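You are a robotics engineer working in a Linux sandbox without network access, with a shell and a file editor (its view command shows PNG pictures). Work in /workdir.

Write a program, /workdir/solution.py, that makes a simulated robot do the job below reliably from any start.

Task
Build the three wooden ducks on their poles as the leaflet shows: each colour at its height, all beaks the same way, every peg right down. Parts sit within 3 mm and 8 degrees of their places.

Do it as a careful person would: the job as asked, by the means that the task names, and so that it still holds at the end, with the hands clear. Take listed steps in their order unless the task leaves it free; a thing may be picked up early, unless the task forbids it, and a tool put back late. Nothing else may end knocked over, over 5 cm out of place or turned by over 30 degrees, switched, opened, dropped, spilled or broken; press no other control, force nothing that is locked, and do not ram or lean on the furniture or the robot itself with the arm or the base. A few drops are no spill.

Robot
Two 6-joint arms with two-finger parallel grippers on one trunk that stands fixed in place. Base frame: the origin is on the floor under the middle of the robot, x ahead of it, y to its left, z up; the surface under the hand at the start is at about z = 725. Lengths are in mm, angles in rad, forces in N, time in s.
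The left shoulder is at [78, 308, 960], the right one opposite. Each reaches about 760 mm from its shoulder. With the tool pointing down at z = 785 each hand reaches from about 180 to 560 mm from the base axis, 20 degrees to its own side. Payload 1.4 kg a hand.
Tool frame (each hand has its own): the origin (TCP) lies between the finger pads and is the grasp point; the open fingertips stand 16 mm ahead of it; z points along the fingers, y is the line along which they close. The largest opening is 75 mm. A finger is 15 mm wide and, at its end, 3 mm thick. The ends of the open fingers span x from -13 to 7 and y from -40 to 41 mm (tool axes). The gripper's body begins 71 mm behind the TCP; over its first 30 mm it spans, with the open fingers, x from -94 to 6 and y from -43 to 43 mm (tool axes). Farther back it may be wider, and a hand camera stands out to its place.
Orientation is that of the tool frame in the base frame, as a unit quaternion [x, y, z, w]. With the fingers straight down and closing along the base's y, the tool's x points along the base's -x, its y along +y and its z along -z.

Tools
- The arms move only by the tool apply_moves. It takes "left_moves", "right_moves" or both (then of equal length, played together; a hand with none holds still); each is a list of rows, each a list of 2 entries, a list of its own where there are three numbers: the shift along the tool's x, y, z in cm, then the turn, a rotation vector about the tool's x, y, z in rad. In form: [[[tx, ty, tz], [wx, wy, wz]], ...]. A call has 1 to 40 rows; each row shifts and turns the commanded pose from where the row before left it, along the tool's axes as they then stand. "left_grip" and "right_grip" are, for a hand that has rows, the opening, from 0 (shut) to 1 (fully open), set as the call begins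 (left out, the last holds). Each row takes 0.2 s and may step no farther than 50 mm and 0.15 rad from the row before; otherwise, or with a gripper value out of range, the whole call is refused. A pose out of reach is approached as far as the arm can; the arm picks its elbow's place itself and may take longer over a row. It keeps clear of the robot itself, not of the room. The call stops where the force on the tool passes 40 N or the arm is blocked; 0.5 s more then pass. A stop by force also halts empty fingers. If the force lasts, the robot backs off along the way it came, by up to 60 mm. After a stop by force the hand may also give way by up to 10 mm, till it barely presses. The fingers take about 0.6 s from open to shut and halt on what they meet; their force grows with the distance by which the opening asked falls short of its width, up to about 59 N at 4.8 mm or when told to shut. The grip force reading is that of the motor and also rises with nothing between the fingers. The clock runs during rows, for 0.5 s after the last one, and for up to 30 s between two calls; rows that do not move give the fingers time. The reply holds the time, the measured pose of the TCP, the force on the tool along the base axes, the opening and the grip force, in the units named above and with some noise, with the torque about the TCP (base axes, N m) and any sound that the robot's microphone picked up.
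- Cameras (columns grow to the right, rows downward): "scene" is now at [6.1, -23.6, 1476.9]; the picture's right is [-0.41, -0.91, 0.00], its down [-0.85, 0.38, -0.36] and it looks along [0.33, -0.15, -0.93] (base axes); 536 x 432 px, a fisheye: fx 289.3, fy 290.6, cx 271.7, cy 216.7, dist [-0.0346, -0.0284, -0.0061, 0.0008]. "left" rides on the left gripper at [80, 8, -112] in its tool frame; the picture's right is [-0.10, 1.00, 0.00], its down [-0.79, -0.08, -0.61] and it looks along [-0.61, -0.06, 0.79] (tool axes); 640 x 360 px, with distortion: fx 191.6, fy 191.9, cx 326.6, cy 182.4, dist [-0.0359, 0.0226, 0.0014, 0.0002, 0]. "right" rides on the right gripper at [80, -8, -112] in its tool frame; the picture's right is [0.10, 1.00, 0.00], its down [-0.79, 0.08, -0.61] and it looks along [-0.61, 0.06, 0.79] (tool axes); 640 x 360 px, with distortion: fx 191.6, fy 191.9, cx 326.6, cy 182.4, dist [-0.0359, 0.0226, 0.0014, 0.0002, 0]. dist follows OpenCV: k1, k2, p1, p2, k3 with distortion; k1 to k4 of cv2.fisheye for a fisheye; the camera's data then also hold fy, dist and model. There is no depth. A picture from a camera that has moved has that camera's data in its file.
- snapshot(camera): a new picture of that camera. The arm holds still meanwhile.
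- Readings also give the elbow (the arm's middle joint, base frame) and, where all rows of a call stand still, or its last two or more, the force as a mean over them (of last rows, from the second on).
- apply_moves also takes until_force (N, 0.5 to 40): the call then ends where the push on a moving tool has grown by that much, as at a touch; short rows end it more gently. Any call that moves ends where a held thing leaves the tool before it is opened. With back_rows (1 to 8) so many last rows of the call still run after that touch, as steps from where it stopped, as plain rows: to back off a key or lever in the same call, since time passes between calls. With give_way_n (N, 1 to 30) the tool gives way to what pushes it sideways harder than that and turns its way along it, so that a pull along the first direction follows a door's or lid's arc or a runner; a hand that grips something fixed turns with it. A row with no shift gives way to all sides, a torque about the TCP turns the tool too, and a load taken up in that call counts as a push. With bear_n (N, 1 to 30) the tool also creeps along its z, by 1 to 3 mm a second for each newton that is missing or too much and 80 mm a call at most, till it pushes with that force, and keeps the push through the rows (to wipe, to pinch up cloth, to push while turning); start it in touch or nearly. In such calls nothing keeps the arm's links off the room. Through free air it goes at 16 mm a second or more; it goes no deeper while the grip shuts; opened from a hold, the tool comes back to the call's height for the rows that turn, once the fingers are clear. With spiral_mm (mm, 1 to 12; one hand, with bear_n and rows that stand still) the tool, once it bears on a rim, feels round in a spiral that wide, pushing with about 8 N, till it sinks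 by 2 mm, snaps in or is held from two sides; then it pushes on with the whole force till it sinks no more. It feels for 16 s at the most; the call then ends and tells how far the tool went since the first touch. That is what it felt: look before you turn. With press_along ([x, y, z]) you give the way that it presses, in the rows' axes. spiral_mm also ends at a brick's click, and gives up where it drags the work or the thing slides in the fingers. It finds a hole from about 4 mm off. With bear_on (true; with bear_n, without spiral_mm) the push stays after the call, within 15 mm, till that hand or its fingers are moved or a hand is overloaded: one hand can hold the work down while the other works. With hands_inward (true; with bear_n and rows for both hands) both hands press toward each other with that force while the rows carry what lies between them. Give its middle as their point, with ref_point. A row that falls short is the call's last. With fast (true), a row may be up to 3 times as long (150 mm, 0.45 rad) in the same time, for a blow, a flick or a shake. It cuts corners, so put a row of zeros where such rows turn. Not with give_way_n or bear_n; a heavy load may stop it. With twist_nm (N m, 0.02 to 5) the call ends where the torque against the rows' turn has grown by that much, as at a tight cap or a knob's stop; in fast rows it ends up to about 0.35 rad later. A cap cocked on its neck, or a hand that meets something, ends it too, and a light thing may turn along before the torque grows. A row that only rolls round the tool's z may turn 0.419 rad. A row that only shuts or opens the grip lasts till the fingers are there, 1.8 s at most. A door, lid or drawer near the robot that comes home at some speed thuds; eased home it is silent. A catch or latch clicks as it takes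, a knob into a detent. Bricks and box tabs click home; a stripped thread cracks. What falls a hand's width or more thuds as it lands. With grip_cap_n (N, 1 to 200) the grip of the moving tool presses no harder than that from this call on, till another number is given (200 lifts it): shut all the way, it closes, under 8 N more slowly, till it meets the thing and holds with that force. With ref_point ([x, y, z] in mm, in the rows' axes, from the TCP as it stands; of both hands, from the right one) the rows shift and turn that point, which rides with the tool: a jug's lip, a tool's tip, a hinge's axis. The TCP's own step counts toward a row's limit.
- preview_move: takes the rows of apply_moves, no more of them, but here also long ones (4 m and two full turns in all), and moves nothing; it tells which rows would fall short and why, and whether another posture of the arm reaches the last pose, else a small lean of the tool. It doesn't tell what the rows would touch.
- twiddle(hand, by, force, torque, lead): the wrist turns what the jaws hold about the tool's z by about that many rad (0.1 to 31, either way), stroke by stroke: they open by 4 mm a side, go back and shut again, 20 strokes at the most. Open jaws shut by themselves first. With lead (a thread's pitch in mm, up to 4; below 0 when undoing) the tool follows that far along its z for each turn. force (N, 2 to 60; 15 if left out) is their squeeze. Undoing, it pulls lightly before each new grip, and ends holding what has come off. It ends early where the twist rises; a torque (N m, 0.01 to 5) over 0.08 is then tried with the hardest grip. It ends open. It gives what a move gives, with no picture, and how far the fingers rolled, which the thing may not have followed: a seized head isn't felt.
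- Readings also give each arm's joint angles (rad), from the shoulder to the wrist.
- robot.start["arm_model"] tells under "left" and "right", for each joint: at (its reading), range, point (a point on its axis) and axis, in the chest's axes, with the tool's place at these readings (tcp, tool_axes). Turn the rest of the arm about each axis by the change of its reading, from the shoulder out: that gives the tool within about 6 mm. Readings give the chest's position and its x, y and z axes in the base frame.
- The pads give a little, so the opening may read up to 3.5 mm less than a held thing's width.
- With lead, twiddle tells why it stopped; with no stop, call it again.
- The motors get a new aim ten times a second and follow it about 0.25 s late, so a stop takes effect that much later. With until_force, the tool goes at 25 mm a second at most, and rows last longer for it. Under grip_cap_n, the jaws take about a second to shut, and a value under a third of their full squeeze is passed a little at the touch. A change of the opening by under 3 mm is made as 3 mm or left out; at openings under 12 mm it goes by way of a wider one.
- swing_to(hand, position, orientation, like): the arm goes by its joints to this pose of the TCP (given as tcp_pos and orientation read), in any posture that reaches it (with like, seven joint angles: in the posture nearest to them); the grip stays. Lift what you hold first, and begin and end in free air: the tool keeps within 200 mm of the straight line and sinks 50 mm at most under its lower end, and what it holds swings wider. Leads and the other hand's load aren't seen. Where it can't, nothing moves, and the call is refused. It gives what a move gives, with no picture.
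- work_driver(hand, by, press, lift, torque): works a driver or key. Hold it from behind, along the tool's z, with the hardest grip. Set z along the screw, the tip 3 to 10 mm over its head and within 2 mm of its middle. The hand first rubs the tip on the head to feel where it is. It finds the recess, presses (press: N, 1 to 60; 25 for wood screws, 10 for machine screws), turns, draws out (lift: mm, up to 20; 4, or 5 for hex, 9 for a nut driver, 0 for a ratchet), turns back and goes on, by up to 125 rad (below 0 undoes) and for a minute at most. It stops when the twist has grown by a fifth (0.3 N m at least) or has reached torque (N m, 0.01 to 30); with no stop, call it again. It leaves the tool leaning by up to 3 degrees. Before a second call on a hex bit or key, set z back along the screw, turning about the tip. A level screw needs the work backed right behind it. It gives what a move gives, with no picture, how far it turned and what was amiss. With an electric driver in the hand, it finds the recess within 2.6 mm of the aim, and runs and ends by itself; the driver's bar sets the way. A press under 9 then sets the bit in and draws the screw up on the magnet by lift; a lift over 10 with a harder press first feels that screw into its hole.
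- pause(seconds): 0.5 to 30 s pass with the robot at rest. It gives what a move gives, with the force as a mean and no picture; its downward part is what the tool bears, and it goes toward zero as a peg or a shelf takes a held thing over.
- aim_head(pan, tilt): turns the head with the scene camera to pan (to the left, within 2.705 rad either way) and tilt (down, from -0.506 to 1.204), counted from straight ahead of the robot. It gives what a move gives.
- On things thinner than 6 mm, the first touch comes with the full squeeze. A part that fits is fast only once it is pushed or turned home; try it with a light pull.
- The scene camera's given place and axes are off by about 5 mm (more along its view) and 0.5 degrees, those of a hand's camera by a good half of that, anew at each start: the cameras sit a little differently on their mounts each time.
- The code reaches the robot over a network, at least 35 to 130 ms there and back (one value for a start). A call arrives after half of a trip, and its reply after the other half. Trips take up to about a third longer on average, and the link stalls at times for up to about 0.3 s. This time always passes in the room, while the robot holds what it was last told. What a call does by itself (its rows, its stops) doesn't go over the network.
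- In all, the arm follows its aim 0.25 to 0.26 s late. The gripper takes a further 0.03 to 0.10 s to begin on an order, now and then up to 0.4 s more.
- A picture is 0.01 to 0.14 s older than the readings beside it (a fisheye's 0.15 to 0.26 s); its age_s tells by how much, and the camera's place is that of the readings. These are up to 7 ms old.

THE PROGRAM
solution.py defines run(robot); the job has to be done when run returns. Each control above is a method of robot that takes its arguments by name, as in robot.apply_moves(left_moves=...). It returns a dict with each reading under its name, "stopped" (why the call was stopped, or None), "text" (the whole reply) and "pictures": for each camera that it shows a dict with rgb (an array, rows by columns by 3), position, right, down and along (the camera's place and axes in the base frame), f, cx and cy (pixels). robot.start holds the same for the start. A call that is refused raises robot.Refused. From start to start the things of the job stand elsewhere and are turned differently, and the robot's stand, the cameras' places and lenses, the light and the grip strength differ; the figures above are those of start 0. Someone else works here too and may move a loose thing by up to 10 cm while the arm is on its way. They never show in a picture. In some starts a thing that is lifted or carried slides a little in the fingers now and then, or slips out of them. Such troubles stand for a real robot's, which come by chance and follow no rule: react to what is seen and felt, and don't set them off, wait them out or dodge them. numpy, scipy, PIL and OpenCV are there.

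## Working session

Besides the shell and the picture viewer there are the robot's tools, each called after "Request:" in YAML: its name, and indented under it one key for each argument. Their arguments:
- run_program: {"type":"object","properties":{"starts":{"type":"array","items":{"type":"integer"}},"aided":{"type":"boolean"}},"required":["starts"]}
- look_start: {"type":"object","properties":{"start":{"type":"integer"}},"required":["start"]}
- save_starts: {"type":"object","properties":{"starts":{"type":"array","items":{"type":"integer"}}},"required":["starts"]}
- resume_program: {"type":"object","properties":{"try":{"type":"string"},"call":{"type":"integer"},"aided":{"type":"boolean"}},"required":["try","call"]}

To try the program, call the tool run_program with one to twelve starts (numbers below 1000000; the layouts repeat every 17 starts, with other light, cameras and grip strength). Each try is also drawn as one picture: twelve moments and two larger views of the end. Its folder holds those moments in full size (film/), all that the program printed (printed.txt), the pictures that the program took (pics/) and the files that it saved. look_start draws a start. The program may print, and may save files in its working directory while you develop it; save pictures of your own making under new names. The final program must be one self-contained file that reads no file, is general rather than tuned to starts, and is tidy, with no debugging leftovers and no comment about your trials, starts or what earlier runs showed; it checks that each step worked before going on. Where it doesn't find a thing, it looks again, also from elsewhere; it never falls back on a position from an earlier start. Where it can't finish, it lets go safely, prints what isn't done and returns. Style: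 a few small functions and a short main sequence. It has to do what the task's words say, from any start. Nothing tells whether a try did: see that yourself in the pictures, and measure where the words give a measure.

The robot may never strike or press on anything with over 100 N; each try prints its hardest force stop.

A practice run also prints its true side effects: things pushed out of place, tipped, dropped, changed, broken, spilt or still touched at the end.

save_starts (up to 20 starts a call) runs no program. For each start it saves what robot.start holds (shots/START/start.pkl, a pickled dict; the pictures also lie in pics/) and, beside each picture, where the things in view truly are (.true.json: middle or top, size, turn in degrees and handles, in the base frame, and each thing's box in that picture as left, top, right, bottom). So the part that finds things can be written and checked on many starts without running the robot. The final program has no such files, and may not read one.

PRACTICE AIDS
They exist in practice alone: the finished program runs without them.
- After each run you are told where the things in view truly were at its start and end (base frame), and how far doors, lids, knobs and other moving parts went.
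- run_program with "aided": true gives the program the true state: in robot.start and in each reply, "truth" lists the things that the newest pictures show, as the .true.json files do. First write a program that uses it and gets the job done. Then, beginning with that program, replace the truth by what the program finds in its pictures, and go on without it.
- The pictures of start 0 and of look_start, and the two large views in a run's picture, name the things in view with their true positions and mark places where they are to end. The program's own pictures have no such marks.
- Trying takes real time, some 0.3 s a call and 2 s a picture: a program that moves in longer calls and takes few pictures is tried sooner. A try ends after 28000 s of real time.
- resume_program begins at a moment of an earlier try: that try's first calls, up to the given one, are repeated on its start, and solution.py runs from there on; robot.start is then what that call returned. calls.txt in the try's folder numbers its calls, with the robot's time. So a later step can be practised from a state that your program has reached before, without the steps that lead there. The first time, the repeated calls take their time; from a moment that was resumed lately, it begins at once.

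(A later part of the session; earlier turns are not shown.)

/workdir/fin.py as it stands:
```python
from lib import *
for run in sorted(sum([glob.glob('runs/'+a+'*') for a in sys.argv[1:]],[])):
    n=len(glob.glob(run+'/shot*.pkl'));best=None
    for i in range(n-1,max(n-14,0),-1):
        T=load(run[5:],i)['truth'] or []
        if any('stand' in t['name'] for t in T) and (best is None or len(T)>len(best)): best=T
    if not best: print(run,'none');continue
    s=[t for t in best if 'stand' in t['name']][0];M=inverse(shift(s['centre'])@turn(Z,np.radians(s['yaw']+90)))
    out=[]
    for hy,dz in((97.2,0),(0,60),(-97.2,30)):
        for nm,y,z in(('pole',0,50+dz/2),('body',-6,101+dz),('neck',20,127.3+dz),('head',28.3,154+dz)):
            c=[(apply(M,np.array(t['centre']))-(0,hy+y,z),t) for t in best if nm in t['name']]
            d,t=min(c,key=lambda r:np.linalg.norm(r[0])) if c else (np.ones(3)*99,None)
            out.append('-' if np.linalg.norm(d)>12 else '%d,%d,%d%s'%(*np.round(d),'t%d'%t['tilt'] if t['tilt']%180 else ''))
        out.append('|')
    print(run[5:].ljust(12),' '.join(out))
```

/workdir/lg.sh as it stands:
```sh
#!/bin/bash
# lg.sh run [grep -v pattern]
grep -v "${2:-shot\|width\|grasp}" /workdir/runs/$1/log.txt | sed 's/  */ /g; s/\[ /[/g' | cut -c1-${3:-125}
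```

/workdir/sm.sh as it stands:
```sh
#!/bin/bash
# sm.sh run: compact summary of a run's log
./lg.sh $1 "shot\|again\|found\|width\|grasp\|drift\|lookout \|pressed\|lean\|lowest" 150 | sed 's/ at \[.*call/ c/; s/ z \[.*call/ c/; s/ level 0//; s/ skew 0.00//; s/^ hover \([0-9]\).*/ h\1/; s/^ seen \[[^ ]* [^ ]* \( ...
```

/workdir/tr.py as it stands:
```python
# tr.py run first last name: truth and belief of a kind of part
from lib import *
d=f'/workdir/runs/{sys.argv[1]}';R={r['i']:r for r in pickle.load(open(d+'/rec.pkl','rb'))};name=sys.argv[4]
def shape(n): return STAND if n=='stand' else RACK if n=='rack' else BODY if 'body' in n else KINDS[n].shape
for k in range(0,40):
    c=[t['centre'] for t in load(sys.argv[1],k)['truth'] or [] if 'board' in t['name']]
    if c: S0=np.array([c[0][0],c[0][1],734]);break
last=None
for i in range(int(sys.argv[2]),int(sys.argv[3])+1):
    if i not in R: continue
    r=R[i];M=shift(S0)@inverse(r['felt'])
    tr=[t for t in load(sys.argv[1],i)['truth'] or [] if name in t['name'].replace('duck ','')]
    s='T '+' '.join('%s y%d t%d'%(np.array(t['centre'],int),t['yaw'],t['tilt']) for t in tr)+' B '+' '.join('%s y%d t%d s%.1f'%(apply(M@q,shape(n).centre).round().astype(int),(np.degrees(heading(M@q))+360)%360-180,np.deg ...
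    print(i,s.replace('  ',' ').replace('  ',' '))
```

Request:
run_program:
  starts: [85,86,87,88,89,90,93,97,101]
  aided: true

```text
start 85: the program ran to its end; ended at 1852 s after 729 calls; force stops 0; side effects: none; picture: runs/045_start85/film.png
truly, at the start (base frame, mm): short pole middle [400.0, -395.0, 783.0], turned -90.0 degrees; red duck body middle [428.0, 309.0, 746.0], turned 32.0 degrees; duck neck middle [346.0, -117.0, 753.0], turned 81.0 degrees; duck head middle [514.0, 310.0, 738.0], turned -55.0 degrees; long pole middle [400.0, -455.0, 813.0], turned -90.0 degrees; yellow duck body middle [510.0, 119.0, 750.0], turned -90.0 degrees; duck neck middle [370.0, -368.0, 762.0], turned -23.0 degrees; duck head middle [385.0, 39.0, 743.0], turned 131.0 degrees; middle pole middle [400.0, -335.0, 798.0], turned -90.0 degrees; blue duck body middle [375.0, 214.0, 750.0], turned 130.0 degrees; duck neck middle [410.0, -521.0, 762.0], turned -131.0 degrees; duck head middle [344.0, 109.0, 739.0], turned -152.0 degrees; walnut stand middle [510.0, -115.0, 749.0], turned -90.0 degrees; duck kit board middle [500.0, -115.0, 736.0], turned -90.0 degrees
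truly, at the end (base frame, mm): short pole middle [509.0, -19.0, 799.0], turned -92.0 degrees; red duck body middle [509.0, -25.0, 850.0], turned -93.0 degrees; duck neck middle [510.0, 1.0, 876.0], turned -4.0 degrees; duck head middle [508.0, -87.0, 963.0], turned -88.0 degrees; long pole middle [509.0, -116.0, 829.0], turned 1.0 degrees; yellow duck body middle [509.0, -122.0, 910.0], turned -88.0 degrees; duck neck middle [508.0, -96.0, 936.0], turned 2.0 degrees; duck head middle [509.0, -183.0, 933.0], turned -90.0 degrees; middle pole middle [510.0, -213.0, 814.0], turned -89.0 degrees; blue duck body middle [509.0, -219.0, 880.0], turned -89.0 degrees; duck neck middle [509.0, -193.0, 906.0], turned -90.0 degrees; duck head middle [511.0, 10.0, 903.0], turned -93.0 degrees
truly, parts that move: ginger sweet carton back flap turns from 0 (shut) to 108 (open) degrees: 106 at the start, 106 to 106 on the way, 106 at the end; ginger sweet carton left flap turns from 0 (shut) to 108 (open) degrees: 100 at the start, 100 to 100 on the way, 100 at the end
Trying again: the long pole has slid in the fingers, or its seat has moved
Trying again: the blue body is not where it was

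start 86: the program ran to its end; ended at 1702 s after 684 calls; force stops 0; side effects: none; picture: runs/045_start86/film.png
truly, at the start (base frame, mm): short pole middle [500.0, -245.0, 783.0], turned -90.0 degrees; red duck body middle [463.0, 44.0, 750.0], turned -131.0 degrees; duck neck middle [474.0, -93.0, 762.0], turned -97.0 degrees; duck head middle [616.0, 323.0, 743.0], turned -15.0 degrees; long pole middle [500.0, -305.0, 813.0], turned -90.0 degrees; yellow duck body middle [558.0, 440.0, 750.0], turned -177.0 degrees; duck neck middle [467.0, -330.0, 762.0], turned -125.0 degrees; duck head middle [445.0, 453.0, 734.0], turned -104.0 degrees; middle pole middle [500.0, -185.0, 798.0], turned -90.0 degrees; blue duck body middle [489.0, 355.0, 750.0], turned 115.0 degrees; duck neck middle [652.0, -248.0, 762.0], turned -47.0 degrees; duck head middle [440.0, 145.0, 738.0], turned -27.0 degrees; walnut stand middle [610.0, 35.0, 749.0], turned -90.0 degrees; duck kit board middle [600.0, 35.0, 736.0], turned -90.0 degrees
truly, at the end (base frame, mm): short pole middle [608.0, 131.0, 799.0], turned -90.0 degrees; red duck body middle [609.0, 125.0, 850.0], turned -90.0 degrees; duck neck middle [608.0, 151.0, 876.0], turned 1.0 degrees; duck head middle [609.0, -33.0, 933.0], turned -92.0 degrees; long pole middle [608.0, 34.0, 829.0], turned -90.0 degrees; yellow duck body middle [608.0, 28.0, 910.0], turned -91.0 degrees; duck neck middle [608.0, 54.0, 936.0], turned -91.0 degrees; duck head middle [609.0, 161.0, 903.0], turned -89.0 degrees; middle pole middle [608.0, -63.0, 814.0], turned -91.0 degrees; blue duck body middle [608.0, -69.0, 880.0], turned -91.0 degrees; duck neck middle [609.0, -43.0, 906.0], turned -2.0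 degrees; duck head middle [609.0, 63.0, 963.0], turned -92.0 degrees
truly, parts that move: ginger sweet carton back flap turns from 0 (shut) to 108 (open) degrees: 106 at the start, 106 to 106 on the way, 106 at the end; ginger sweet carton left flap turns from 0 (shut) to 108 (open) degrees: 100 at the start, 100 to 100 on the way, 100 at the end
Trying again: the red body is not where it was
Trying again: the head has slid in the fingers
Trying again: the head has slid in the fingers
Trying again: the head has slid in the fingers, or its seat has moved

start 87: the program ran to its end; ended at 1644 s after 676 calls; force stops 0; side effects: none; picture: runs/045_start87/film.png
truly, at the start (base frame, mm): short pole middle [450.0, -245.0, 783.0], turned -90.0 degrees; red duck body middle [382.0, 79.0, 736.0], turned 90.0 degrees; duck neck middle [447.0, -114.0, 762.0], turned 158.0 degrees; duck head middle [456.0, 356.0, 743.0], turned -112.0 degrees; long pole middle [450.0, -305.0, 813.0], turned -90.0 degrees; yellow duck body middle [389.0, 218.0, 741.0], turned 96.0 degrees; duck neck middle [465.0, -361.0, 762.0], turned 18.0 degrees; duck head middle [387.0, 434.0, 738.0], turned 13.0 degrees; middle pole middle [450.0, -185.0, 798.0], turned -90.0 degrees; blue duck body middle [586.0, 286.0, 750.0], turned 3.0 degrees; duck neck middle [493.0, -212.0, 762.0], turned 146.0 degrees; duck head middle [395.0, 345.0, 734.0], turned -105.0 degrees; walnut stand middle [560.0, 35.0, 749.0], turned -90.0 degrees; duck kit board middle [550.0, 35.0, 736.0], turned -90.0 degrees
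truly, at the end (base frame, mm): short pole middle [559.0, 131.0, 799.0], turned -90.0 degrees; red duck body middle [559.0, 125.0, 850.0], turned -90.0 degrees; duck neck middle [559.0, 151.0, 876.0], turned -180.0 degrees; duck head middle [559.0, 161.0, 903.0], turned -90.0 degrees; long pole middle [559.0, 34.0, 829.0], turned -90.0 degrees; yellow duck body middle [559.0, 28.0, 910.0], turned -90.0 degrees; duck neck middle [559.0, -43.0, 906.0], turned 91.0 degrees; duck head middle [559.0, -33.0, 933.0], turned -90.0 degrees; middle pole middle [559.0, -63.0, 814.0], turned -90.0 degrees; blue duck body middle [559.0, -69.0, 880.0], turned -90.0 degrees; duck neck middle [559.0, 54.0, 936.0], turned 180.0 degrees; duck head middle [559.0, 63.0, 963.0], turned -90.0 degrees
truly, parts that move: ginger sweet carton back flap turns from 0 (shut) to 108 (open) degrees: 106 at the start, 106 to 106 on the way, 106 at the end; ginger sweet carton left flap turns from 0 (shut) to 108 (open) degrees: 100 at the start, 100 to 100 on the way, 100 at the end
Trying again: the red body is not where it was

start 88: the program ran to its end; ended at 1817 s after 744 calls; force stops 0; side effects: none; picture: runs/045_start88/film.png
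truly, at the start (base frame, mm): short pole middle [450.0, -395.0, 783.0], turned -90.0 degrees; red duck body middle [403.0, -10.0, 750.0], turned -147.0 degrees; duck neck middle [399.0, -352.0, 753.0], turned 12.0 degrees; duck head middle [487.0, 177.0, 743.0], turned -158.0 degrees; long pole middle [450.0, -455.0, 813.0], turned -90.0 degrees; yellow duck body middle [590.0, 113.0, 750.0], turned 57.0 degrees; duck neck middle [540.0, -517.0, 762.0], turned 103.0 degrees; duck head middle [591.0, 256.0, 743.0], turned -159.0 degrees; middle pole middle [450.0, -335.0, 798.0], turned -90.0 degrees; blue duck body middle [479.0, 68.0, 750.0], turned -177.0 degrees; duck neck middle [577.0, -424.0, 741.0], turned 82.0 degrees; duck head middle [395.0, 272.0, 734.0], turned 94.0 degrees
truly, at the end (base frame, mm): short pole middle [559.0, -19.0, 799.0], turned -90.0 degrees; red duck body middle [558.0, -25.0, 850.0], turned -91.0 degrees; duck neck middle [559.0, 1.0, 876.0], turned -1.0 degrees; duck head middle [558.0, -86.0, 963.0], turned -89.0 degrees; long pole middle [559.0, -116.0, 829.0], turned -89.0 degrees; yellow duck body middle [558.0, -122.0, 910.0], turned -89.0 degrees; duck neck middle [559.0, -193.0, 906.0], turned 90.0 degrees; duck head middle [559.0, 11.0, 903.0], turned -91.0 degrees; middle pole middle [559.0, -213.0, 814.0], turned -89.0 degrees; blue duck body middle [559.0, -219.0, 880.0], turned -90.0 degrees; duck neck middle [558.0, -96.0, 936.0], turned 1.0 degrees; duck head middle [559.0, -184.0, 933.0], turned -90.0 degrees
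truly, parts that move: ginger sweet carton back flap turns from 0 (shut) to 108 (open) degrees: 106 at the start, 106 to 106 on the way, 106 at the end; ginger sweet carton left flap turns from 0 (shut) to 108 (open) degrees: 100 at the start, 100 to 100 on the way, 100 at the end
Trying again: the neck has slid in the fingers, or its seat has moved
Trying again: the left arm did not get there: stopped in row 7 (left hand): the held thing left the tool; the commanded pose is now the measured one

start 89: the program ran to its end; ended at 2415 s after 1011 calls; force stops 0; side effects: none; picture: runs/045_start89/film.png
truly, at the start (base frame, mm): short pole middle [500.0, -395.0, 783.0], turned -90.0 degrees; red duck body middle [440.0, 196.0, 746.0], turned -179.0 degrees; duck neck middle [627.0, -285.0, 762.0], turned 23.0 degrees; duck head middle [576.0, 307.0, 739.0], turned 118.0 degrees; long pole middle [500.0, -455.0, 813.0], turned -90.0 degrees; yellow duck body middle [564.0, 87.0, 750.0], turned 68.0 degrees; duck neck middle [629.0, -378.0, 762.0], turned 32.0 degrees; duck head middle [495.0, 280.0, 743.0], turned -97.0 degrees; middle pole middle [500.0, -335.0, 798.0], turned -90.0 degrees; blue duck body middle [493.0, -117.0, 750.0], turned 106.0 degrees; duck neck middle [517.0, -510.0, 762.0], turned 61.0 degrees; duck head middle [632.0, 281.0, 743.0], turned -16.0 degrees
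truly, at the end (base frame, mm): short pole middle [609.0, -19.0, 799.0], turned -89.0 degrees; red duck body middle [609.0, -25.0, 850.0], turned -89.0 degrees; duck neck middle [608.0, -93.0, 936.0], turned 0.0 degrees; duck head middle [608.0, -82.0, 963.0], turned -90.0 degrees; long pole middle [609.0, -114.0, 829.0], turned -89.0 degrees; yellow duck body middle [608.0, -119.0, 911.0], turned -89.0 degrees; duck neck middle [609.0, 1.0, 876.0], turned 91.0 degrees; duck head middle [609.0, 11.0, 903.0], turned -89.0 degrees; middle pole middle [609.0, -213.0, 814.0], turned -89.0 degrees; blue duck body middle [609.0, -219.0, 880.0], turned -88.0 degrees; duck neck middle [608.0, -193.0, 906.0], turned -179.0 degrees; duck head middle [608.0, -184.0, 933.0], turned -89.0 degrees
truly, parts that move: ginger sweet carton back flap turns from 0 (shut) to 108 (open) degrees: 106 at the start, 106 to 106 on the way, 106 at the end
Trying again: the neck has moved
Trying again: the neck is not where it was
Trying again: the neck cannot be brought to its place
Trying again: the neck cannot be brought to its place
Trying again: the neck has slid in the fingers
Trying again: the neck does not go in
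Trying again: the head has slid in the fingers, or its seat has moved
Trying again: the head has slid in the fingers, or its seat has moved

start 90: the program ran to its end; ended at 1326 s after 524 calls; force stops 0; side effects: none; picture: runs/045_start90/film.png
truly, at the start (base frame, mm): short pole middle [350.0, -245.0, 783.0], turned -90.0 degrees; red duck body middle [474.0, 271.0, 750.0], turned -127.0 degrees; duck neck middle [293.0, -103.0, 753.0], turned 77.0 degrees; duck head middle [394.0, 413.0, 743.0], turned 144.0 degrees; long pole middle [350.0, -305.0, 813.0], turned -90.0 degrees; yellow duck body middle [338.0, 148.0, 750.0], turned -42.0 degrees; duck neck middle [315.0, -333.0, 762.0], turned -79.0 degrees; duck head middle [460.0, 439.0, 743.0], turned -160.0 degrees; middle pole middle [350.0, -185.0, 798.0], turned -90.0 degrees; blue duck body middle [323.0, 288.0, 750.0], turned 16.0 degrees; duck neck middle [478.0, -386.0, 753.0], turned -39.0 degrees; duck head middle [333.0, 429.0, 743.0], turned -81.0 degrees; duck kit board middle [450.0, 35.0, 736.0], turned -90.0 degrees; walnut stand middle [460.0, 35.0, 749.0], turned -90.0 degrees
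truly, at the end (base frame, mm): short pole middle [460.0, 132.0, 799.0], turned -90.0 degrees; red duck body middle [460.0, 126.0, 850.0], turned -89.0 degrees; duck neck middle [459.0, 152.0, 876.0], turned -179.0 degrees; duck head middle [461.0, -33.0, 933.0], turned -92.0 degrees; long pole middle [460.0, 35.0, 829.0], turned 1.0 degrees; yellow duck body middle [460.0, 29.0, 910.0], turned -89.0 degrees; duck neck middle [459.0, 55.0, 936.0], turned -89.0 degrees; duck head middle [459.0, 161.0, 903.0], turned -89.0 degrees; middle pole middle [460.0, -62.0, 814.0], turned -1.0 degrees; blue duck body middle [460.0, -68.0, 880.0], turned -91.0 degrees; duck neck middle [461.0, -43.0, 906.0], turned -1.0 degrees; duck head middle [459.0, 64.0, 963.0], turned -89.0 degrees; ginger sweet carton left flap middle [574.0, -730.0, 941.0], turned to 100.0 degrees (shut 0.0, open 108.0)
truly, parts that move: ginger sweet carton left flap turns from 0 (shut) to 108 (open) degrees: 100 at the start, 100 to 100 on the way, 100 at the end; ginger sweet carton back flap turns from 0 (shut) to 108 (open) degrees: 106 at the start, 106 to 106 on the way, 106 at the end; ginger sweet carton right flap turns from 0 (shut) to 108 (open) degrees: 98 at the start, 98 to 98 on the way, 98 at the end

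start 93: the program ran to its end; ended at 1439 s after 575 calls; force stops 0; side effects: none; picture: runs/045_start93/film.png
truly, at the start (base frame, mm): short pole middle [400.0, -295.0, 783.0], turned -90.0 degrees; red duck body middle [489.0, 284.0, 750.0], turned 175.0 degrees; duck neck middle [359.0, -34.0, 762.0], turned -19.0 degrees; duck head middle [342.0, 242.0, 734.0], turned -100.0 degrees; long pole middle [400.0, -355.0, 813.0], turned -90.0 degrees; yellow duck body middle [384.0, 67.0, 750.0], turned 0.0 degrees; duck neck middle [534.0, -357.0, 762.0], turned -134.0 degrees; duck head middle [359.0, 333.0, 743.0], turned -118.0 degrees; middle pole middle [400.0, -235.0, 798.0], turned -90.0 degrees; blue duck body middle [494.0, 222.0, 750.0], turned -15.0 degrees; duck neck middle [369.0, -432.0, 753.0], turned 27.0 degrees; duck head middle [388.0, 173.0, 743.0], turned 27.0 degrees; walnut stand middle [510.0, -15.0, 749.0], turned -90.0 degrees; duck kit board middle [500.0, -15.0, 736.0], turned -90.0 degrees
truly, at the end (base frame, mm): short pole middle [509.0, 81.0, 799.0], turned -91.0 degrees; red duck body middle [509.0, 75.0, 850.0], turned -91.0 degrees; duck neck middle [510.0, 101.0, 876.0], turned 89.0 degrees; duck head middle [510.0, 14.0, 963.0], turned -90.0 degrees; long pole middle [510.0, -15.0, 829.0], turned 0.0 degrees; yellow duck body middle [510.0, -22.0, 910.0], turned -90.0 degrees; duck neck middle [510.0, 4.0, 936.0], turned -90.0 degrees; duck head middle [510.0, -83.0, 933.0], turned -90.0 degrees; middle pole middle [510.0, -113.0, 814.0], turned -90.0 degrees; blue duck body middle [510.0, -119.0, 880.0], turned -90.0 degrees; duck neck middle [510.0, -93.0, 906.0], turned 90.0 degrees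; duck head middle [511.0, 111.0, 903.0], turned -91.0 degrees
truly, parts that move: ginger sweet carton back flap turns from 0 (shut) to 108 (open) degrees: 106 at the start, 106 to 106 on the way, 106 at the end; ginger sweet carton left flap turns from 0 (shut) to 108 (open) degrees: 100 at the start, 100 to 100 on the way, 100 at the end
Trying again: the long pole has slid in the fingers, or its seat has moved

start 97: the program ran to its end; ended at 2026 s after 754 calls; force stops 0; side effects: none; picture: runs/045_start97/film.png
truly, at the start (base frame, mm): short pole middle [400.0, -395.0, 783.0], turned -90.0 degrees; red duck body middle [376.0, 88.0, 750.0], turned 68.0 degrees; duck neck middle [437.0, -302.0, 762.0], turned -169.0 degrees; duck head middle [332.0, 180.0, 734.0], turned -61.0 degrees; long pole middle [400.0, -455.0, 813.0], turned -90.0 degrees; yellow duck body middle [341.0, -156.0, 746.0], turned 149.0 degrees; duck neck middle [460.0, -507.0, 762.0], turned -83.0 degrees; duck head middle [464.0, 317.0, 734.0], turned -17.0 degrees; middle pole middle [400.0, -335.0, 798.0], turned -90.0 degrees; blue duck body middle [358.0, -6.0, 750.0], turned 155.0 degrees; duck neck middle [525.0, -404.0, 762.0], turned 85.0 degrees; duck head middle [398.0, -83.0, 743.0], turned 152.0 degrees; walnut stand middle [510.0, -115.0, 749.0], turned -90.0 degrees; duck kit board middle [500.0, -115.0, 736.0], turned -90.0 degrees
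truly, at the end (base frame, mm): short pole middle [509.0, -18.0, 799.0], turned -89.0 degrees; red duck body middle [509.0, -25.0, 850.0], turned -89.0 degrees; duck neck middle [509.0, -96.0, 936.0], turned 179.0 degrees; duck head middle [509.0, -86.0, 963.0], turned -91.0 degrees; long pole middle [509.0, -115.0, 829.0], turned -91.0 degrees; yellow duck body middle [509.0, -122.0, 910.0], turned -91.0 degrees; duck neck middle [508.0, 2.0, 876.0], turned 1.0 degrees; duck head middle [508.0, 11.0, 903.0], turned -89.0 degrees; middle pole middle [509.0, -212.0, 814.0], turned -90.0 degrees; blue duck body middle [509.0, -219.0, 880.0], turned -90.0 degrees; duck neck middle [509.0, -193.0, 906.0], turned 90.0 degrees; duck head middle [509.0, -183.0, 933.0], turned -90.0 degrees
truly, parts that move: ginger sweet carton back flap turns from 0 (shut) to 108 (open) degrees: 106 at the start, 106 to 106 on the way, 106 at the end; ginger sweet carton left flap turns from 0 (shut) to 108 (open) degrees: 100 at the start, 100 to 100 on the way, 100 at the end
Trying again: the head cannot be brought to its place
Trying again: the head cannot be brought to its place
Trying again: the head cannot be brought to its place
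Trying again: the head cannot be brought to its place
Trying again: the head cannot be brought to its place
Trying again: the head cannot be brought to its place
Trying again: the head cannot be brought to its place
Trying again: the head cannot be brought to its place
Trying again: the head cannot be brought to its place
Trying again: the right arm did not get there: stopped in row 3 (right hand): the held thing left the tool; the commanded pose is now the measured one
Trying again: the head has moved

start 101: the program ran to its end; ended at 1453 s after 603 calls; force stops 0; side effects: none; picture: runs/045_start101/film.png
truly, at the start (base frame, mm): short pole middle [400.0, -345.0, 783.0], turned -90.0 degrees; red duck body middle [357.0, 38.0, 750.0], turned 179.0 degrees; duck neck middle [514.0, -252.0, 762.0], turned 18.0 degrees; duck head middle [424.0, 333.0, 743.0], turned -167.0 degrees; long pole middle [400.0, -405.0, 813.0], turned -90.0 degrees; yellow duck body middle [517.0, 274.0, 750.0], turned -125.0 degrees; duck neck middle [471.0, -482.0, 753.0], turned 161.0 degrees; duck head middle [364.0, 229.0, 743.0], turned 12.0 degrees; middle pole middle [400.0, -285.0, 798.0], turned -90.0 degrees; blue duck body middle [375.0, 128.0, 750.0], turned -45.0 degrees; duck neck middle [570.0, -429.0, 762.0], turned 25.0 degrees; duck head middle [465.0, 182.0, 743.0], turned 112.0 degrees; duck kit board middle [500.0, -65.0, 736.0], turned -90.0 degrees; walnut stand middle [510.0, -65.0, 749.0], turned -90.0 degrees
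truly, at the end (base frame, mm): short pole middle [510.0, 32.0, 799.0], turned -91.0 degrees; red duck body middle [510.0, 26.0, 850.0], turned -92.0 degrees; duck neck middle [510.0, -46.0, 936.0], turned 0.0 degrees; duck head middle [510.0, -133.0, 933.0], turned -90.0 degrees; long pole middle [510.0, -65.0, 829.0], turned -90.0 degrees; yellow duck body middle [509.0, -71.0, 910.0], turned -90.0 degrees; duck neck middle [509.0, -143.0, 906.0], turned 180.0 degrees; duck head middle [512.0, 61.0, 903.0], turned -91.0 degrees; middle pole middle [509.0, -162.0, 814.0], turned -90.0 degrees; blue duck body middle [509.0, -169.0, 880.0], turned -90.0 degrees; duck neck middle [511.0, 52.0, 876.0], turned 89.0 degrees; duck head middle [510.0, -36.0, 963.0], turned -90.0 degrees
truly, parts that move: ginger sweet carton back flap turns from 0 (shut) to 108 (open) degrees: 106 at the start, 106 to 106 on the way, 106 at the end; ginger sweet carton left flap turns from 0 (shut) to 108 (open) degrees: 100 at the start, 100 to 100 on the way, 100 at the end
Trying again: the head has moved
```

```bash
cd /workdir; python3 fin.py 045; grep -H "^END" runs/045*/log.txt | cut -c1-140; grep -n "inspect\|STRAIGHT\|rocked\|  lean \[.* .* .* .* .* " runs/045*/log.txt | cut -c6-130; tail -42 runs/045_start89/log.txt | cut -c1-160
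```

```text
045_start101 0,0,0 0,0,0 1,0,0 2,0,0 | 0,0,0 -1,0,0 0,-1,0 0,1,0 | -1,0,0 -1,-1,0 -1,-1,0 0,1,0 |
045_start85  0,0,0 0,0,0 1,0,0 2,0,0 | 0,0,0 0,0,0 -1,0,0 -1,1,0 | 1,0,0 0,0,0 0,0,0 0,2,0 |
045_start86  0,-1,0 1,-1,0 0,-1,0 1,0,0 | 0,-1,0 0,-1,0 0,-1,0 1,0,0 | 0,-1,0 0,-1,0 1,-1,0 1,1,0 |
045_start87  0,-1,0 0,-1,0 0,-1,0 0,0,0 | 0,-1,0 0,-1,0 0,-1,0 0,0,0 | 0,-1,0 0,-1,0 0,-1,0 0,1,0 |
045_start88  0,0,0 -1,0,0 0,0,0 0,2,0 | 0,0,0 -1,0,0 -1,0,0 -1,2,0 | 0,0,0 0,0,0 0,0,0 0,1,0 |
045_start89  0,0,0 0,0,0 0,0,0 0,2,0 | 0,2,0t1 -1,3,1t1 -1,3,0t179 -1,6,0t1 | 0,0,0 0,0,0 -1,0,0 -1,1,0 |
045_start90  0,0,0 0,0,0 -1,0,0 -1,0,0 | 0,0,0 0,0,0 -1,0,0 -1,1,0 | 0,0,0 0,0,0 1,-1,0 1,1,0 |
045_start93  0,-1,0 0,-1,0 1,-1,0 2,0,0 | 1,0,0 1,-1,0 1,-1,0 1,1,0 | 1,-1,0 1,-1,0 1,-1,0 1,1,0 |
045_start97  0,0,0 0,-1,0 -1,0,0 -1,0,0 | 0,0,0 0,-1,0 0,-1,0 0,1,0 | 0,0,0 0,-1,0 0,-1,0 0,1,0 |
runs/045_start101/log.txt:END calls 603 shots 263 real 1865 time 1452.8 cpu 309 MB 269
runs/045_start85/log.txt:END calls 729 shots 308 real 2194 time 1851.9 cpu 391 MB 271
runs/045_start86/log.txt:END calls 684 shots 286 real 2122 time 1701.6 cpu 375 MB 257
runs/045_start87/log.txt:END calls 676 shots 288 real 2021 time 1644.5 cpu 355 MB 269
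runs/045_start88/log.txt:END calls 744 shots 317 real 2292 time 1816.6 cpu 394 MB 257
runs/045_start89/log.txt:END calls 1011 shots 419 real 2757 time 2414.7 cpu 516 MB 272
runs/045_start90/log.txt:END calls 524 shots 231 real 1809 time 1325.7 cpu 331 MB 258
runs/045_start93/log.txt:END calls 575 shots 242 real 1711 time 1438.5 cpu 246 MB 263
runs/045_start97/log.txt:END calls 754 shots 312 real 2529 time 2026.3 cpu 609 MB 269
045_start101/log.txt:432:  inspect [ 0.09 -0.95  0.04 -1.69  0.86 -0.78]
045_start101/log.txt:439:  inspect [ 0.04 -0.99  1.34 -1.49  0.01 -1.84]
045_start101/log.txt:444:  inspect [-0.63 -0.26  0.99  0.82 -0.63  1.13]
045_start85/log.txt:137:    lean [-0.9   2.9  -2.94]
045_start85/log.txt:492:    lean [ 0.61  0.1  -0.41]
045_start85/log.txt:537:  inspect [-0.16 -1.56  1.5  -0.25 -0.03 -3.98]
045_start85/log.txt:540:  inspect [ 0.43 -0.03  0.98  0.45 -0.56  0.35]
045_start85/log.txt:543:  inspect [-0.06  0.79  0.77  0.99 -0.1   1.88]
045_start86/log.txt:48:    lean [-0.5   0.24 -2.6 ]
045_start86/log.txt:231:    lean [ -0.87   0.83 -10.35]
045_start86/log.txt:519:    lean [-3.67  1.   -4.82]
045_start86/log.txt:531:  inspect [ 0.29  0.12  1.45  0.82 -0.41  1.78]
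045_start86/log.txt:536:  inspect [ 0.05 -2.05  0.77 -1.16 -0.17 -2.1 ]
045_start86/log.txt:539:  inspect [-0.38 -1.64  0.71  1.02 -0.16 -1.54]
045_start87/log.txt:393:    lean [ -5.59   0.11 -10.23]
045_start87/log.txt:497:  inspect [-0.46 -0.78  0.78  0.01  0.1   0.01]
045_start87/log.txt:501:  inspect [-0.12 -0.4   1.12  0.11 -0.22 -0.69]
045_start87/log.txt:506:  inspect [-0.16 -0.35  1.69 -0.37  0.15 -0.98]
045_start88/log.txt:197:    lean [ -0.82   1.21 -11.58]
045_start88/log.txt:237:    lean [ -0.87   0.82 -11.47]
045_start88/log.txt:557:  inspect [ 0.2  -0.49  1.04  1.22 -0.82  0.19]
045_start88/log.txt:562:  inspect [-0.27 -0.3   0.65  2.58 -0.09  0.06]
045_start88/log.txt:565:  inspect [-0.21  0.22  0.95  2.37 -0.27  1.22]
045_start89/log.txt:298:    lean [ -1.46   1.   -10.86]
045_start89/log.txt:818:  inspect [-0.88 -1.37  0.5   2.01 -0.92  1.59]
045_start89/log.txt:821:  inspect [ 2.36 -0.28 -0.01  1.32  0.74  0.18]
045_start89/log.txt:828:  inspect [-1.2   0.7   0.26  1.45 -0.51  1.  ]
045_start90/log.txt:379:    lean [ 0.    1.46 -3.81]
045_start90/log.txt:418:  inspect [ 0.04  0.34  1.37  1.25 -0.02  0.9 ]
045_start90/log.txt:421:  inspect [-0.09 -0.51  0.41  1.71  0.96 -1.1 ]
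045_start90/log.txt:426:  inspect [ 0.64 -1.13  0.58  1.35 -1.03 -0.41]
045_start93/log.txt:149:    lean [-2.1   3.4  -9.87]
045_start93/log.txt:336:  inspect [-0.78 -1.17  1.05  2.39 -0.69 -0.56]
045_start93/log.txt:342:  inspect [ 3.04 -1.98 -0.68  2.03  1.11 -0.68]
045_start93/log.txt:343:STRAIGHTEN left cost 0.6 at [ 9.1   9.61 11.55] call 500
045_start93/log.txt:349:  lean [ 3.14 -1.27  0.15  1.88  1.21 -0.57]
045_start93/log.txt:350:  rocked [-1.84 -0.59  0.58 -1.73 -1.24  0.54]
045_start93/log.txt:351:  rocked [-1.95 -2.41  1.15 -1.07 -0.01  0.37]
045_start93/log.txt:356:  inspect [-0.67 -2.07  0.65  2.57 -0.67 -0.51]
045_start93/log.txt:362:  inspect [ 3.16 -0.57  0.34  2.01  1.12  0.73]
045_start93/log.txt:363:STRAIGHTEN right cost 0.6 at [ 9.1   9.61 11.55] call 522
045_start93/log.txt:369:  lean [ 2.94 -0.34  0.64  1.97  1.16  0.96]
045_start93/log.txt:370:  rocked [ 1.51 -4.59  1.35 -2.85 -1.87 -0.87]
045_start93/log.txt:371:  rocked [-0.16 -1.33  1.73 -0.89 -0.42 -0.18]
045_start93/log.txt:375:  inspect [-0.63 -1.37  0.61  2.86 -0.35 -1.11]
045_start93/log.txt:378:  inspect [ 3.53 -1.33 -0.19  2.24  1.25  1.29]
045_start93/log.txt:379:STRAIGHTEN left cost 0.8 at [ 9.1 11.1  6. ] call 544
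045_start93/log.txt:388:  lean [ 3.93 -1.21  0.62  0.26  1.18  1.76]
045_start93/log.txt:389:  rocked [-3.08  0.36  0.5  -0.21 -1.23 -1.52]
045_start93/log.txt:390:  rocked [-1.16 -0.75  1.29 -0.26 -0.07 -0.25]
045_start93/log.txt:395:  inspect [-0.61 -1.95  0.3   3.26 -0.95 -0.44]
045_start93/log.txt:398:  inspect [-0.2  -1.5   0.31  1.98 -1.04  1.75]
045_start93/log.txt:402:  inspect [-0.53 -0.26  1.01  2.23 -0.39  0.86]
045_start97/log.txt:153:    lean [-3.    3.34 -8.83]
045_start97/log.txt:227:    lean [-4.84 -3.   -7.9 ]
045_start97/log.txt:529:  inspect [-0.12  0.3   1.04  1.75 -0.85  1.43]
045_start97/log.txt:534:  inspect [ 4.31 -1.66  0.43  0.12  1.12 -0.86]
045_start97/log.txt:535:STRAIGHTEN left cost 0.6 at [ 9.1   9.61 11.55] call 699
045_start97/log.txt:543:  lean [ 4.24 -1.69  0.42  0.04  1.06 -0.94]
045_start97/log.txt:544:  rocked [-2.56 -1.37  0.82 -0.3  -0.77  1.04]
045_start97/log.txt:545:  rocked [-2.49 -3.52  1.4  -1.07  0.32  0.82]
045_start97/log.txt:548:  inspect [ 0.19  0.49  0.79  2.54 -0.67  1.07]
045_start97/log.txt:552:  inspect [ 3.92 -1.69 -0.33  2.41  0.35  0.37]
045_start97/log.txt:553:STRAIGHTEN right cost 0.6 at [ 9.1   9.61 11.55] call 723
045_start97/log.txt:559:  lean [ 3.68 -1.25  0.22  2.2   0.52  0.58]
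045_start97/log.txt:560:  rocked [-1.54 -0.88  0.77 -2.17 -1.02 -0.58]
045_start97/log.txt:561:  rocked [-0.91 -1.48  1.36 -0.69 -0.33 -0.51]
045_start97/log.txt:567:  inspect [ 1.84  1.13 -0.35  0.84 -0.89  0.99]
045_start97/log.txt:571:  inspect [ 0.39 -1.44 -0.83  3.6  -0.41 -0.46]
045_start97/log.txt:575:  inspect [ 0.18  0.4   0.52  2.37  0.05 -0.04]
  hover 4 [1.66 0.38 5.14] [-0.63 -0.27  0.  ] [-0.29 -0.09  0.94]
    lean [-1.41  0.39 -0.55]
    stir [1.82 0.27 0.2 ]
    stir [4.03 0.42 0.57]
    stir [ 2.24  1.12 -0.65]
      again stand 0.51 -> 0.53 36 -> 36
    shot 399 lr [-0.  -0.   0.1] [-1.1  2.5 -0.1] felt 0.85 stand 0.51 long pol 0.75 yellow b 0.79 head 0.81 neck 0.70 t 1.1
  seat [ 0.76 -1.37  0.58] [-0.96 -4.81  1.78]
      again stand 0.56 -> 0.67 37 -> 41
    shot 401 lr [-0.1 -0.2  0. ] [ 0.5 -1.9  0.5] felt 0.84 stand 0.56 long pol 0.79 yellow b 0.81 head 0.78 neck 0.71 t 1.2
      again stand 0.53 -> 0.61 35 -> 39
    shot 403 lr [0. 0. 0.] [-0.1  0.2 -0.4] felt 0.81 stand 0.53 long pol 0.74 yellow b 0.83 head 0.76 neck 0.74 t 1.5
  hover 3 [3.18 0.88 5.91] [0.55 0.13 0.  ] [-0.82 -0.37  1.16]
    lean [-4.17 -0.59 -7.4 ]
  pressed [ 1.96 -0.4  -9.43]
      again stand 0.57 -> 0.55 37 -> 36
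    shot 405 lr [-0. -0.  0.] [-0.7  1.8 -0.4] felt 0.82 stand 0.57 long pol 0.80 yellow b 0.80 head 0.75 neck 0.77 t 1.2
  seat [ 1.38  0.47 -8.94] [-0.11 -1.48  1.73]
      again stand 0.63 -> 0.67 39 -> 41
    shot 407 lr [-0.  -0.1  0. ] [ 0.3 -0.5 -0.9] felt 0.87 stand 0.63 head 0.81 t 1.1
  after 0.81 [ 0.21 -0.16  0.67  0.03  0.07  1.93]
      again red body 0.61 -> 0.70 145 -> 151
    shot 409 l [-0.7  0.4  0.3] felt 1.00 stand 0.76 short po 0.75 red body 0.61 head 0.81 neck 0.86 t 0.4
      again short pole 0.33 -> 0.34 12 -> 12
    shot 410 r [ 2.3 -2.2  0. ] felt 0.92 stand 0.76 short po 0.33 red body 0.93 head 0.80 neck 0.86 t 1.1
  inspect [-0.88 -1.37  0.5   2.01 -0.92  1.59]
    shot 411 r [-0.   1.9 -0.1] felt 0.92 stand 0.83 long pol 0.70 yellow b 0.75 head 0.83 neck 0.83 t 0.6
    shot 412 r [-0.1 -0.7  0.1] felt 0.99 stand 0.88 long pol 0.79 yellow b 0.77 head 0.82 neck 0.80 t 0.5
  inspect [ 2.36 -0.28 -0.01  1.32  0.74  0.18]
      again middle pole 0.61 -> 0.47 24 -> 17
    shot 413 r [ 0.3  1.  -0.5] felt 0.85 stand 0.88 middle p 0.61 blue bod 0.72 head 0.84 neck 0.80 t 0.9
      again stand 0.54 -> 0.55 90 -> 90
      again head 0.61 -> 0.70 72 -> 83
      again middle pole 0.59 -> 0.60 30 -> 30
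    shot 414 r [0.  1.3 0.4] felt 0.68 stand 0.54 middle p 0.59 blue bod 0.91 head 0.61 neck 0.84 t 1.9
  inspect [-1.2   0.7   0.26  1.45 -0.51  1.  ]
    shot 415 r [-0.2  1.3 -0.1] felt 0.83 stand 0.76 long pol 0.76 t 0.5
    shot 416 r [-0.7  2.4  0.9] felt 0.80 stand 0.97 long pol 0.81 t 0.5
      again head 0.58 -> 0.73 45 -> 51
    shot 417 l [-0.6  1.4  0.4] felt 1.00 stand 0.86 head 0.58 t 0.3
    shot 418 l [-0.2 -0.2  0.2] felt 0.99 stand 0.90 head 0.86 t 0.2
END calls 1011 shots 419 real 2757 time 2414.7 cpu 516 MB 272
```

```bash
cd /workdir; for s in 89 97; do echo == $s; ./sm.sh 045_start$s 400 | sed 's/DEV [a-z]* \[[^]]*\]//g' | grep -v "^ *roll\|found" | cut -c1-200 | tail -32; done; python3 tr.py 045_start89 380 425 "yellow body" | cut -c1-100
```

```text
== 89
P red body right cost 1.0 c 205 TO 0 0.3 NO LOOKOUT h0 s s s S-10.32 OK0.78
P blue body right cost 2.5 level 1 c 231 TO 118 3.9
P blue body right cost 4.5 level 2 c 255 TO 233 5.1
P blue body right cost 3.6 level 1 c 279 TO 103 4.5
P blue body right cost 4.5 level 2 c 305 TO 56 4.0
P blue body right cost 1.8 c 330 TO 8 1.7
P blue body left cost 0.2 c 354 TO 0 0.2 h1 S-11.22 OK0.80
P yellow body right cost 3.2 level 1 c 385 TO 1 2.1
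P yellow body left cost 0.2 c 410 TO 8 1.9
P yellow body left cost 0.7 c 432 TO 3 1.6
P yellow body left cost 0.1 c 457 TO 0 0.2 h2 S-11.42 OK0.79
P neck right cost 0.3 c 489 TO 0 0.2 h4 S-9.2 OK0.73 roll neck 9 2.03 -> 2.30
P neck right cost 0.9 c 530 TO 1 0.7 h2 S-9.3 OK0.63
P neck right cost 2.6 level 1 c 561
  MISHAP the neck has moved call 570
P neck right cost 2.2 c 572
  MISHAP the neck is not where it was call 574 LOST neck
  MISHAP the neck cannot be brought to its place call 585
  MISHAP the neck cannot be brought to its place call 590
P neck right cost 6.8 level 2 c 595 TO 13 3.1
  MISHAP the neck has slid in the fingers call 607
P neck right cost 4.5 level 3 c 620 roll neck 6 1.52 -> 1.74 TO 22 2.2
P neck right cost 0.9 c 642 TO 5 0.1 h2 s s s S0.84 h2 s s s S0.28 h2 s s s S0.24 h3 s s s S0.11 h4 s s s S0.79 h3 s s s S0.85
  MISHAP the neck does not go in call 749 TO 1 0.7 h7 S-8.6 OK0.77
P head left cost 1.0 c 778 TO 0 0.0 h1 S-9.04 OK0.79
P head left cost 4.9 level 2 c 811 TO 323 4.5
P head right cost 3.0 level 1 c 836 TO 0 1.9 h4 S-9.54 OK0.80
P head left cost 2.8 level 1 c 873 TO 102 2.7
P head right cost 1.4 c 896 TO 0 0.0
  MISHAP the head has slid in the fingers, or its seat has moved call 911 TO 0 1.4 h0 s s s S0.2 h2 s s s S0.87
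  MISHAP the head has slid in the fingers, or its seat has moved call 944 TO 0 2.9 h4 s s s S0.58 h3 S-8.94 OK0.81 inspect [-0.88 -1.37 0.5 2.01 -0.92 1.59] inspect [2.36 -0.28 -0.01 1.32 0.74 0.18] i

== 97

P short pole right cost 0.4 c 34 TO 3 0.0 h4 s s S-11.31 OK0.71
P middle pole right cost 0.1 c 76 TO 3 0.0 h2 s s s S-11.21 OK0.70
P long pole right cost 0.2 c 113 TO 3 0.0 h4 s s s S-11.1 OK0.83
P red body left cost 2.2 level 1 c 157 TO 3 2.2
P red body left cost 0.7 c 181 TO 0 0.7 h5 S-10.15 OK0.73
P blue body right cost 1.1 c 217 TO 0 1.0 h5 S-11.42 OK0.83
P yellow body right cost 2.3 skew -0.26 c 261 TO 0 0.9 h2 S-11.36 OK0.81
P neck right cost 0.2 c 292 TO 0 0.3 h1 S-8.9 OK0.63
P neck right cost 0.8 c 323 TO 3 0.9 h3 S-9.31 OK0.71
P neck right cost 0.3 c 358 TO 3 0.2 h4 s s s S0.98 h4 s s s S1.06 h3 s s s S1.06 h4 s s s S0.95 h5 s s S-9.08 OK0.66
P head left cost 1.7 c 460 TO 0 0.3 h2 s S-7.56 OK0.75
P head right cost 2.4 c 493 TO 0 2.3 h5 S-8.61 OK0.87
  MISHAP the head cannot be brought to its place call 531
  MISHAP the head cannot be brought to its place call 537
  MISHAP the head cannot be brought to its place call 542
  MISHAP the head cannot be brought to its place call 547
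  MISHAP the head cannot be brought to its place call 552
  MISHAP the head cannot be brought to its place call 557
  MISHAP the head cannot be brought to its place call 562
  MISHAP the head cannot be brought to its place call 567
  MISHAP the head cannot be brought to its place call 572
P head left cost 6.1 level 2 c 577 TO 336 3.1
P head right cost 1.4 c 607STOP apply_moves stopped in row 3 (right hand): the held thing left the tool the commanded pose is now the measured oneTEXT 616 stopped in row 3 (right hand): the held thing
  MISHAP the right arm did not get there: stopped in row 3 (right hand): the held thing left the tool the commanded pose is now the measured one call 6
P head right cost 2.2 c 620
  MISHAP the head has moved call 622
P head left cost 2.3 level 1 c 623 TO 53 2.2
P head right cost 0.7 c 646 TO 0 0.7 h2 S-5.69 S-6.69 OK0.75 inspect [-0.12 0.3 1.04 1.75 -0.85 1.43] inspect [4.31 -1.66 0.43 0.12 1.12 -0.86]STRAIGHTEN left cost 0.6 c 699 rocked [-2.56 -1.37 0.82 -

380 T [ 609 -122 910] y-86 t0 B [ 609 -122 910] y-86 t0 s0.8
381 T [ 609 -122 910] y-86 t0 B [ 609 -122 910] y-86 t0 s0.8
382 T [ 609 -122 910] y-86 t0 B [ 609 -122 910] y-86 t0 s0.8
383 T [ 609 -121 911] y-88 t4 B [ 609 -121 911] y-87 t3 s0.8
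384 T [ 609 -121 911] y-88 t4 B [ 609 -121 911] y-87 t3 s0.8
385 T [ 609 -120 911] y-88 t2 B [ 608 -118 910] y-87 t0 s0.8
386 T [ 609 -120 911] y-88 t2 B [ 608 -118 910] y-87 t0 s0.8
387 T [ 609 -120 911] y-88 t2 B [ 609 -120 910] y-87 t0 s0.8
388 T [ 609 -120 911] y-88 t2 B [ 609 -120 910] y-87 t0 s0.8
389 T [ 611 -118 912] y-89 t6 B [ 611 -119 911] y-88 t5 s0.8
390 T [ 611 -118 912] y-89 t6 B [ 611 -119 911] y-88 t5 s0.8
391 T [ 609 -119 911] y-89 t1 B [ 609 -120 910] y-88 t0 s0.8
392 T [ 609 -119 911] y-89 t1 B [ 609 -120 910] y-88 t0 s0.8
393 T [ 609 -119 911] y-89 t1 B [ 609 -120 910] y-88 t0 s0.8
394 T [ 609 -119 911] y-89 t1 B [ 609 -120 910] y-88 t0 s0.8
395 T [ 609 -119 911] y-89 t1 B [ 609 -121 910] y-87 t0 s0.8
396 T [ 609 -119 911] y-89 t1 B [ 609 -121 910] y-87 t0 s0.8
397 T [ 609 -119 911] y-89 t1 B [ 609 -120 910] y-87 t0 s0.8
398 T [ 609 -119 911] y-89 t1 B [ 609 -120 910] y-87 t0 s0.8
399 T [ 609 -118 912] y-89 t5 B [ 609 -119 911] y-87 t4 s0.8
400 T [ 609 -118 912] y-89 t5 B [ 609 -119 911] y-87 t4 s0.8
401 T [ 610 -119 911] y-89 t1 B [ 609 -120 910] y-88 t0 s0.8
402 T [ 610 -119 911] y-89 t1 B [ 609 -120 910] y-88 t0 s0.8
403 T [ 610 -119 911] y-89 t1 B [ 609 -120 910] y-88 t0 s0.8
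404 T [ 610 -119 911] y-89 t1 B [ 609 -120 910] y-88 t0 s0.8
405 T [ 609 -120 911] y-89 t3 B [ 609 -121 910] y-88 t2 s0.8
406 T [ 609 -120 911] y-89 t3 B [ 609 -121 910] y-88 t2 s0.8
407 T [ 608 -119 911] y-89 t1 B [ 608 -120 910] y-88 t0 s0.8
408 T [ 608 -119 911] y-89 t1 B [ 608 -120 910] y-88 t0 s0.8
409 T [ 608 -119 911] y-89 t1 B 
410 T [ 608 -119 911] y-89 t1 B [ 608 -120 910] y-89 t0 s0.9
411 T [ 608 -119 911] y-89 t1 B [ 608 -120 910] y-89 t1 s0.7
412 T [ 608 -119 911] y-89 t1 B [ 608 -120 910] y-89 t1 s0.8
413 T [ 608 -119 911] y-89 t1 B [ 608 -120 910] y-89 t1 s0.8
414 T [ 608 -119 911] y-89 t1 B [ 608 -120 911] y-89 t1 s0.8
415 T [ 608 -119 911] y-89 t1 B [ 608 -120 911] y-89 t1 s0.6
416 T [ 608 -119 911] y-89 t1 B [ 608 -120 911] y-89 t1 s0.8
417 T [ 608 -119 911] y-89 t1 B 
418 T [ 608 -119 911] y-89 t1 B [ 608 -120 911] y-89 t1 s0.9
```

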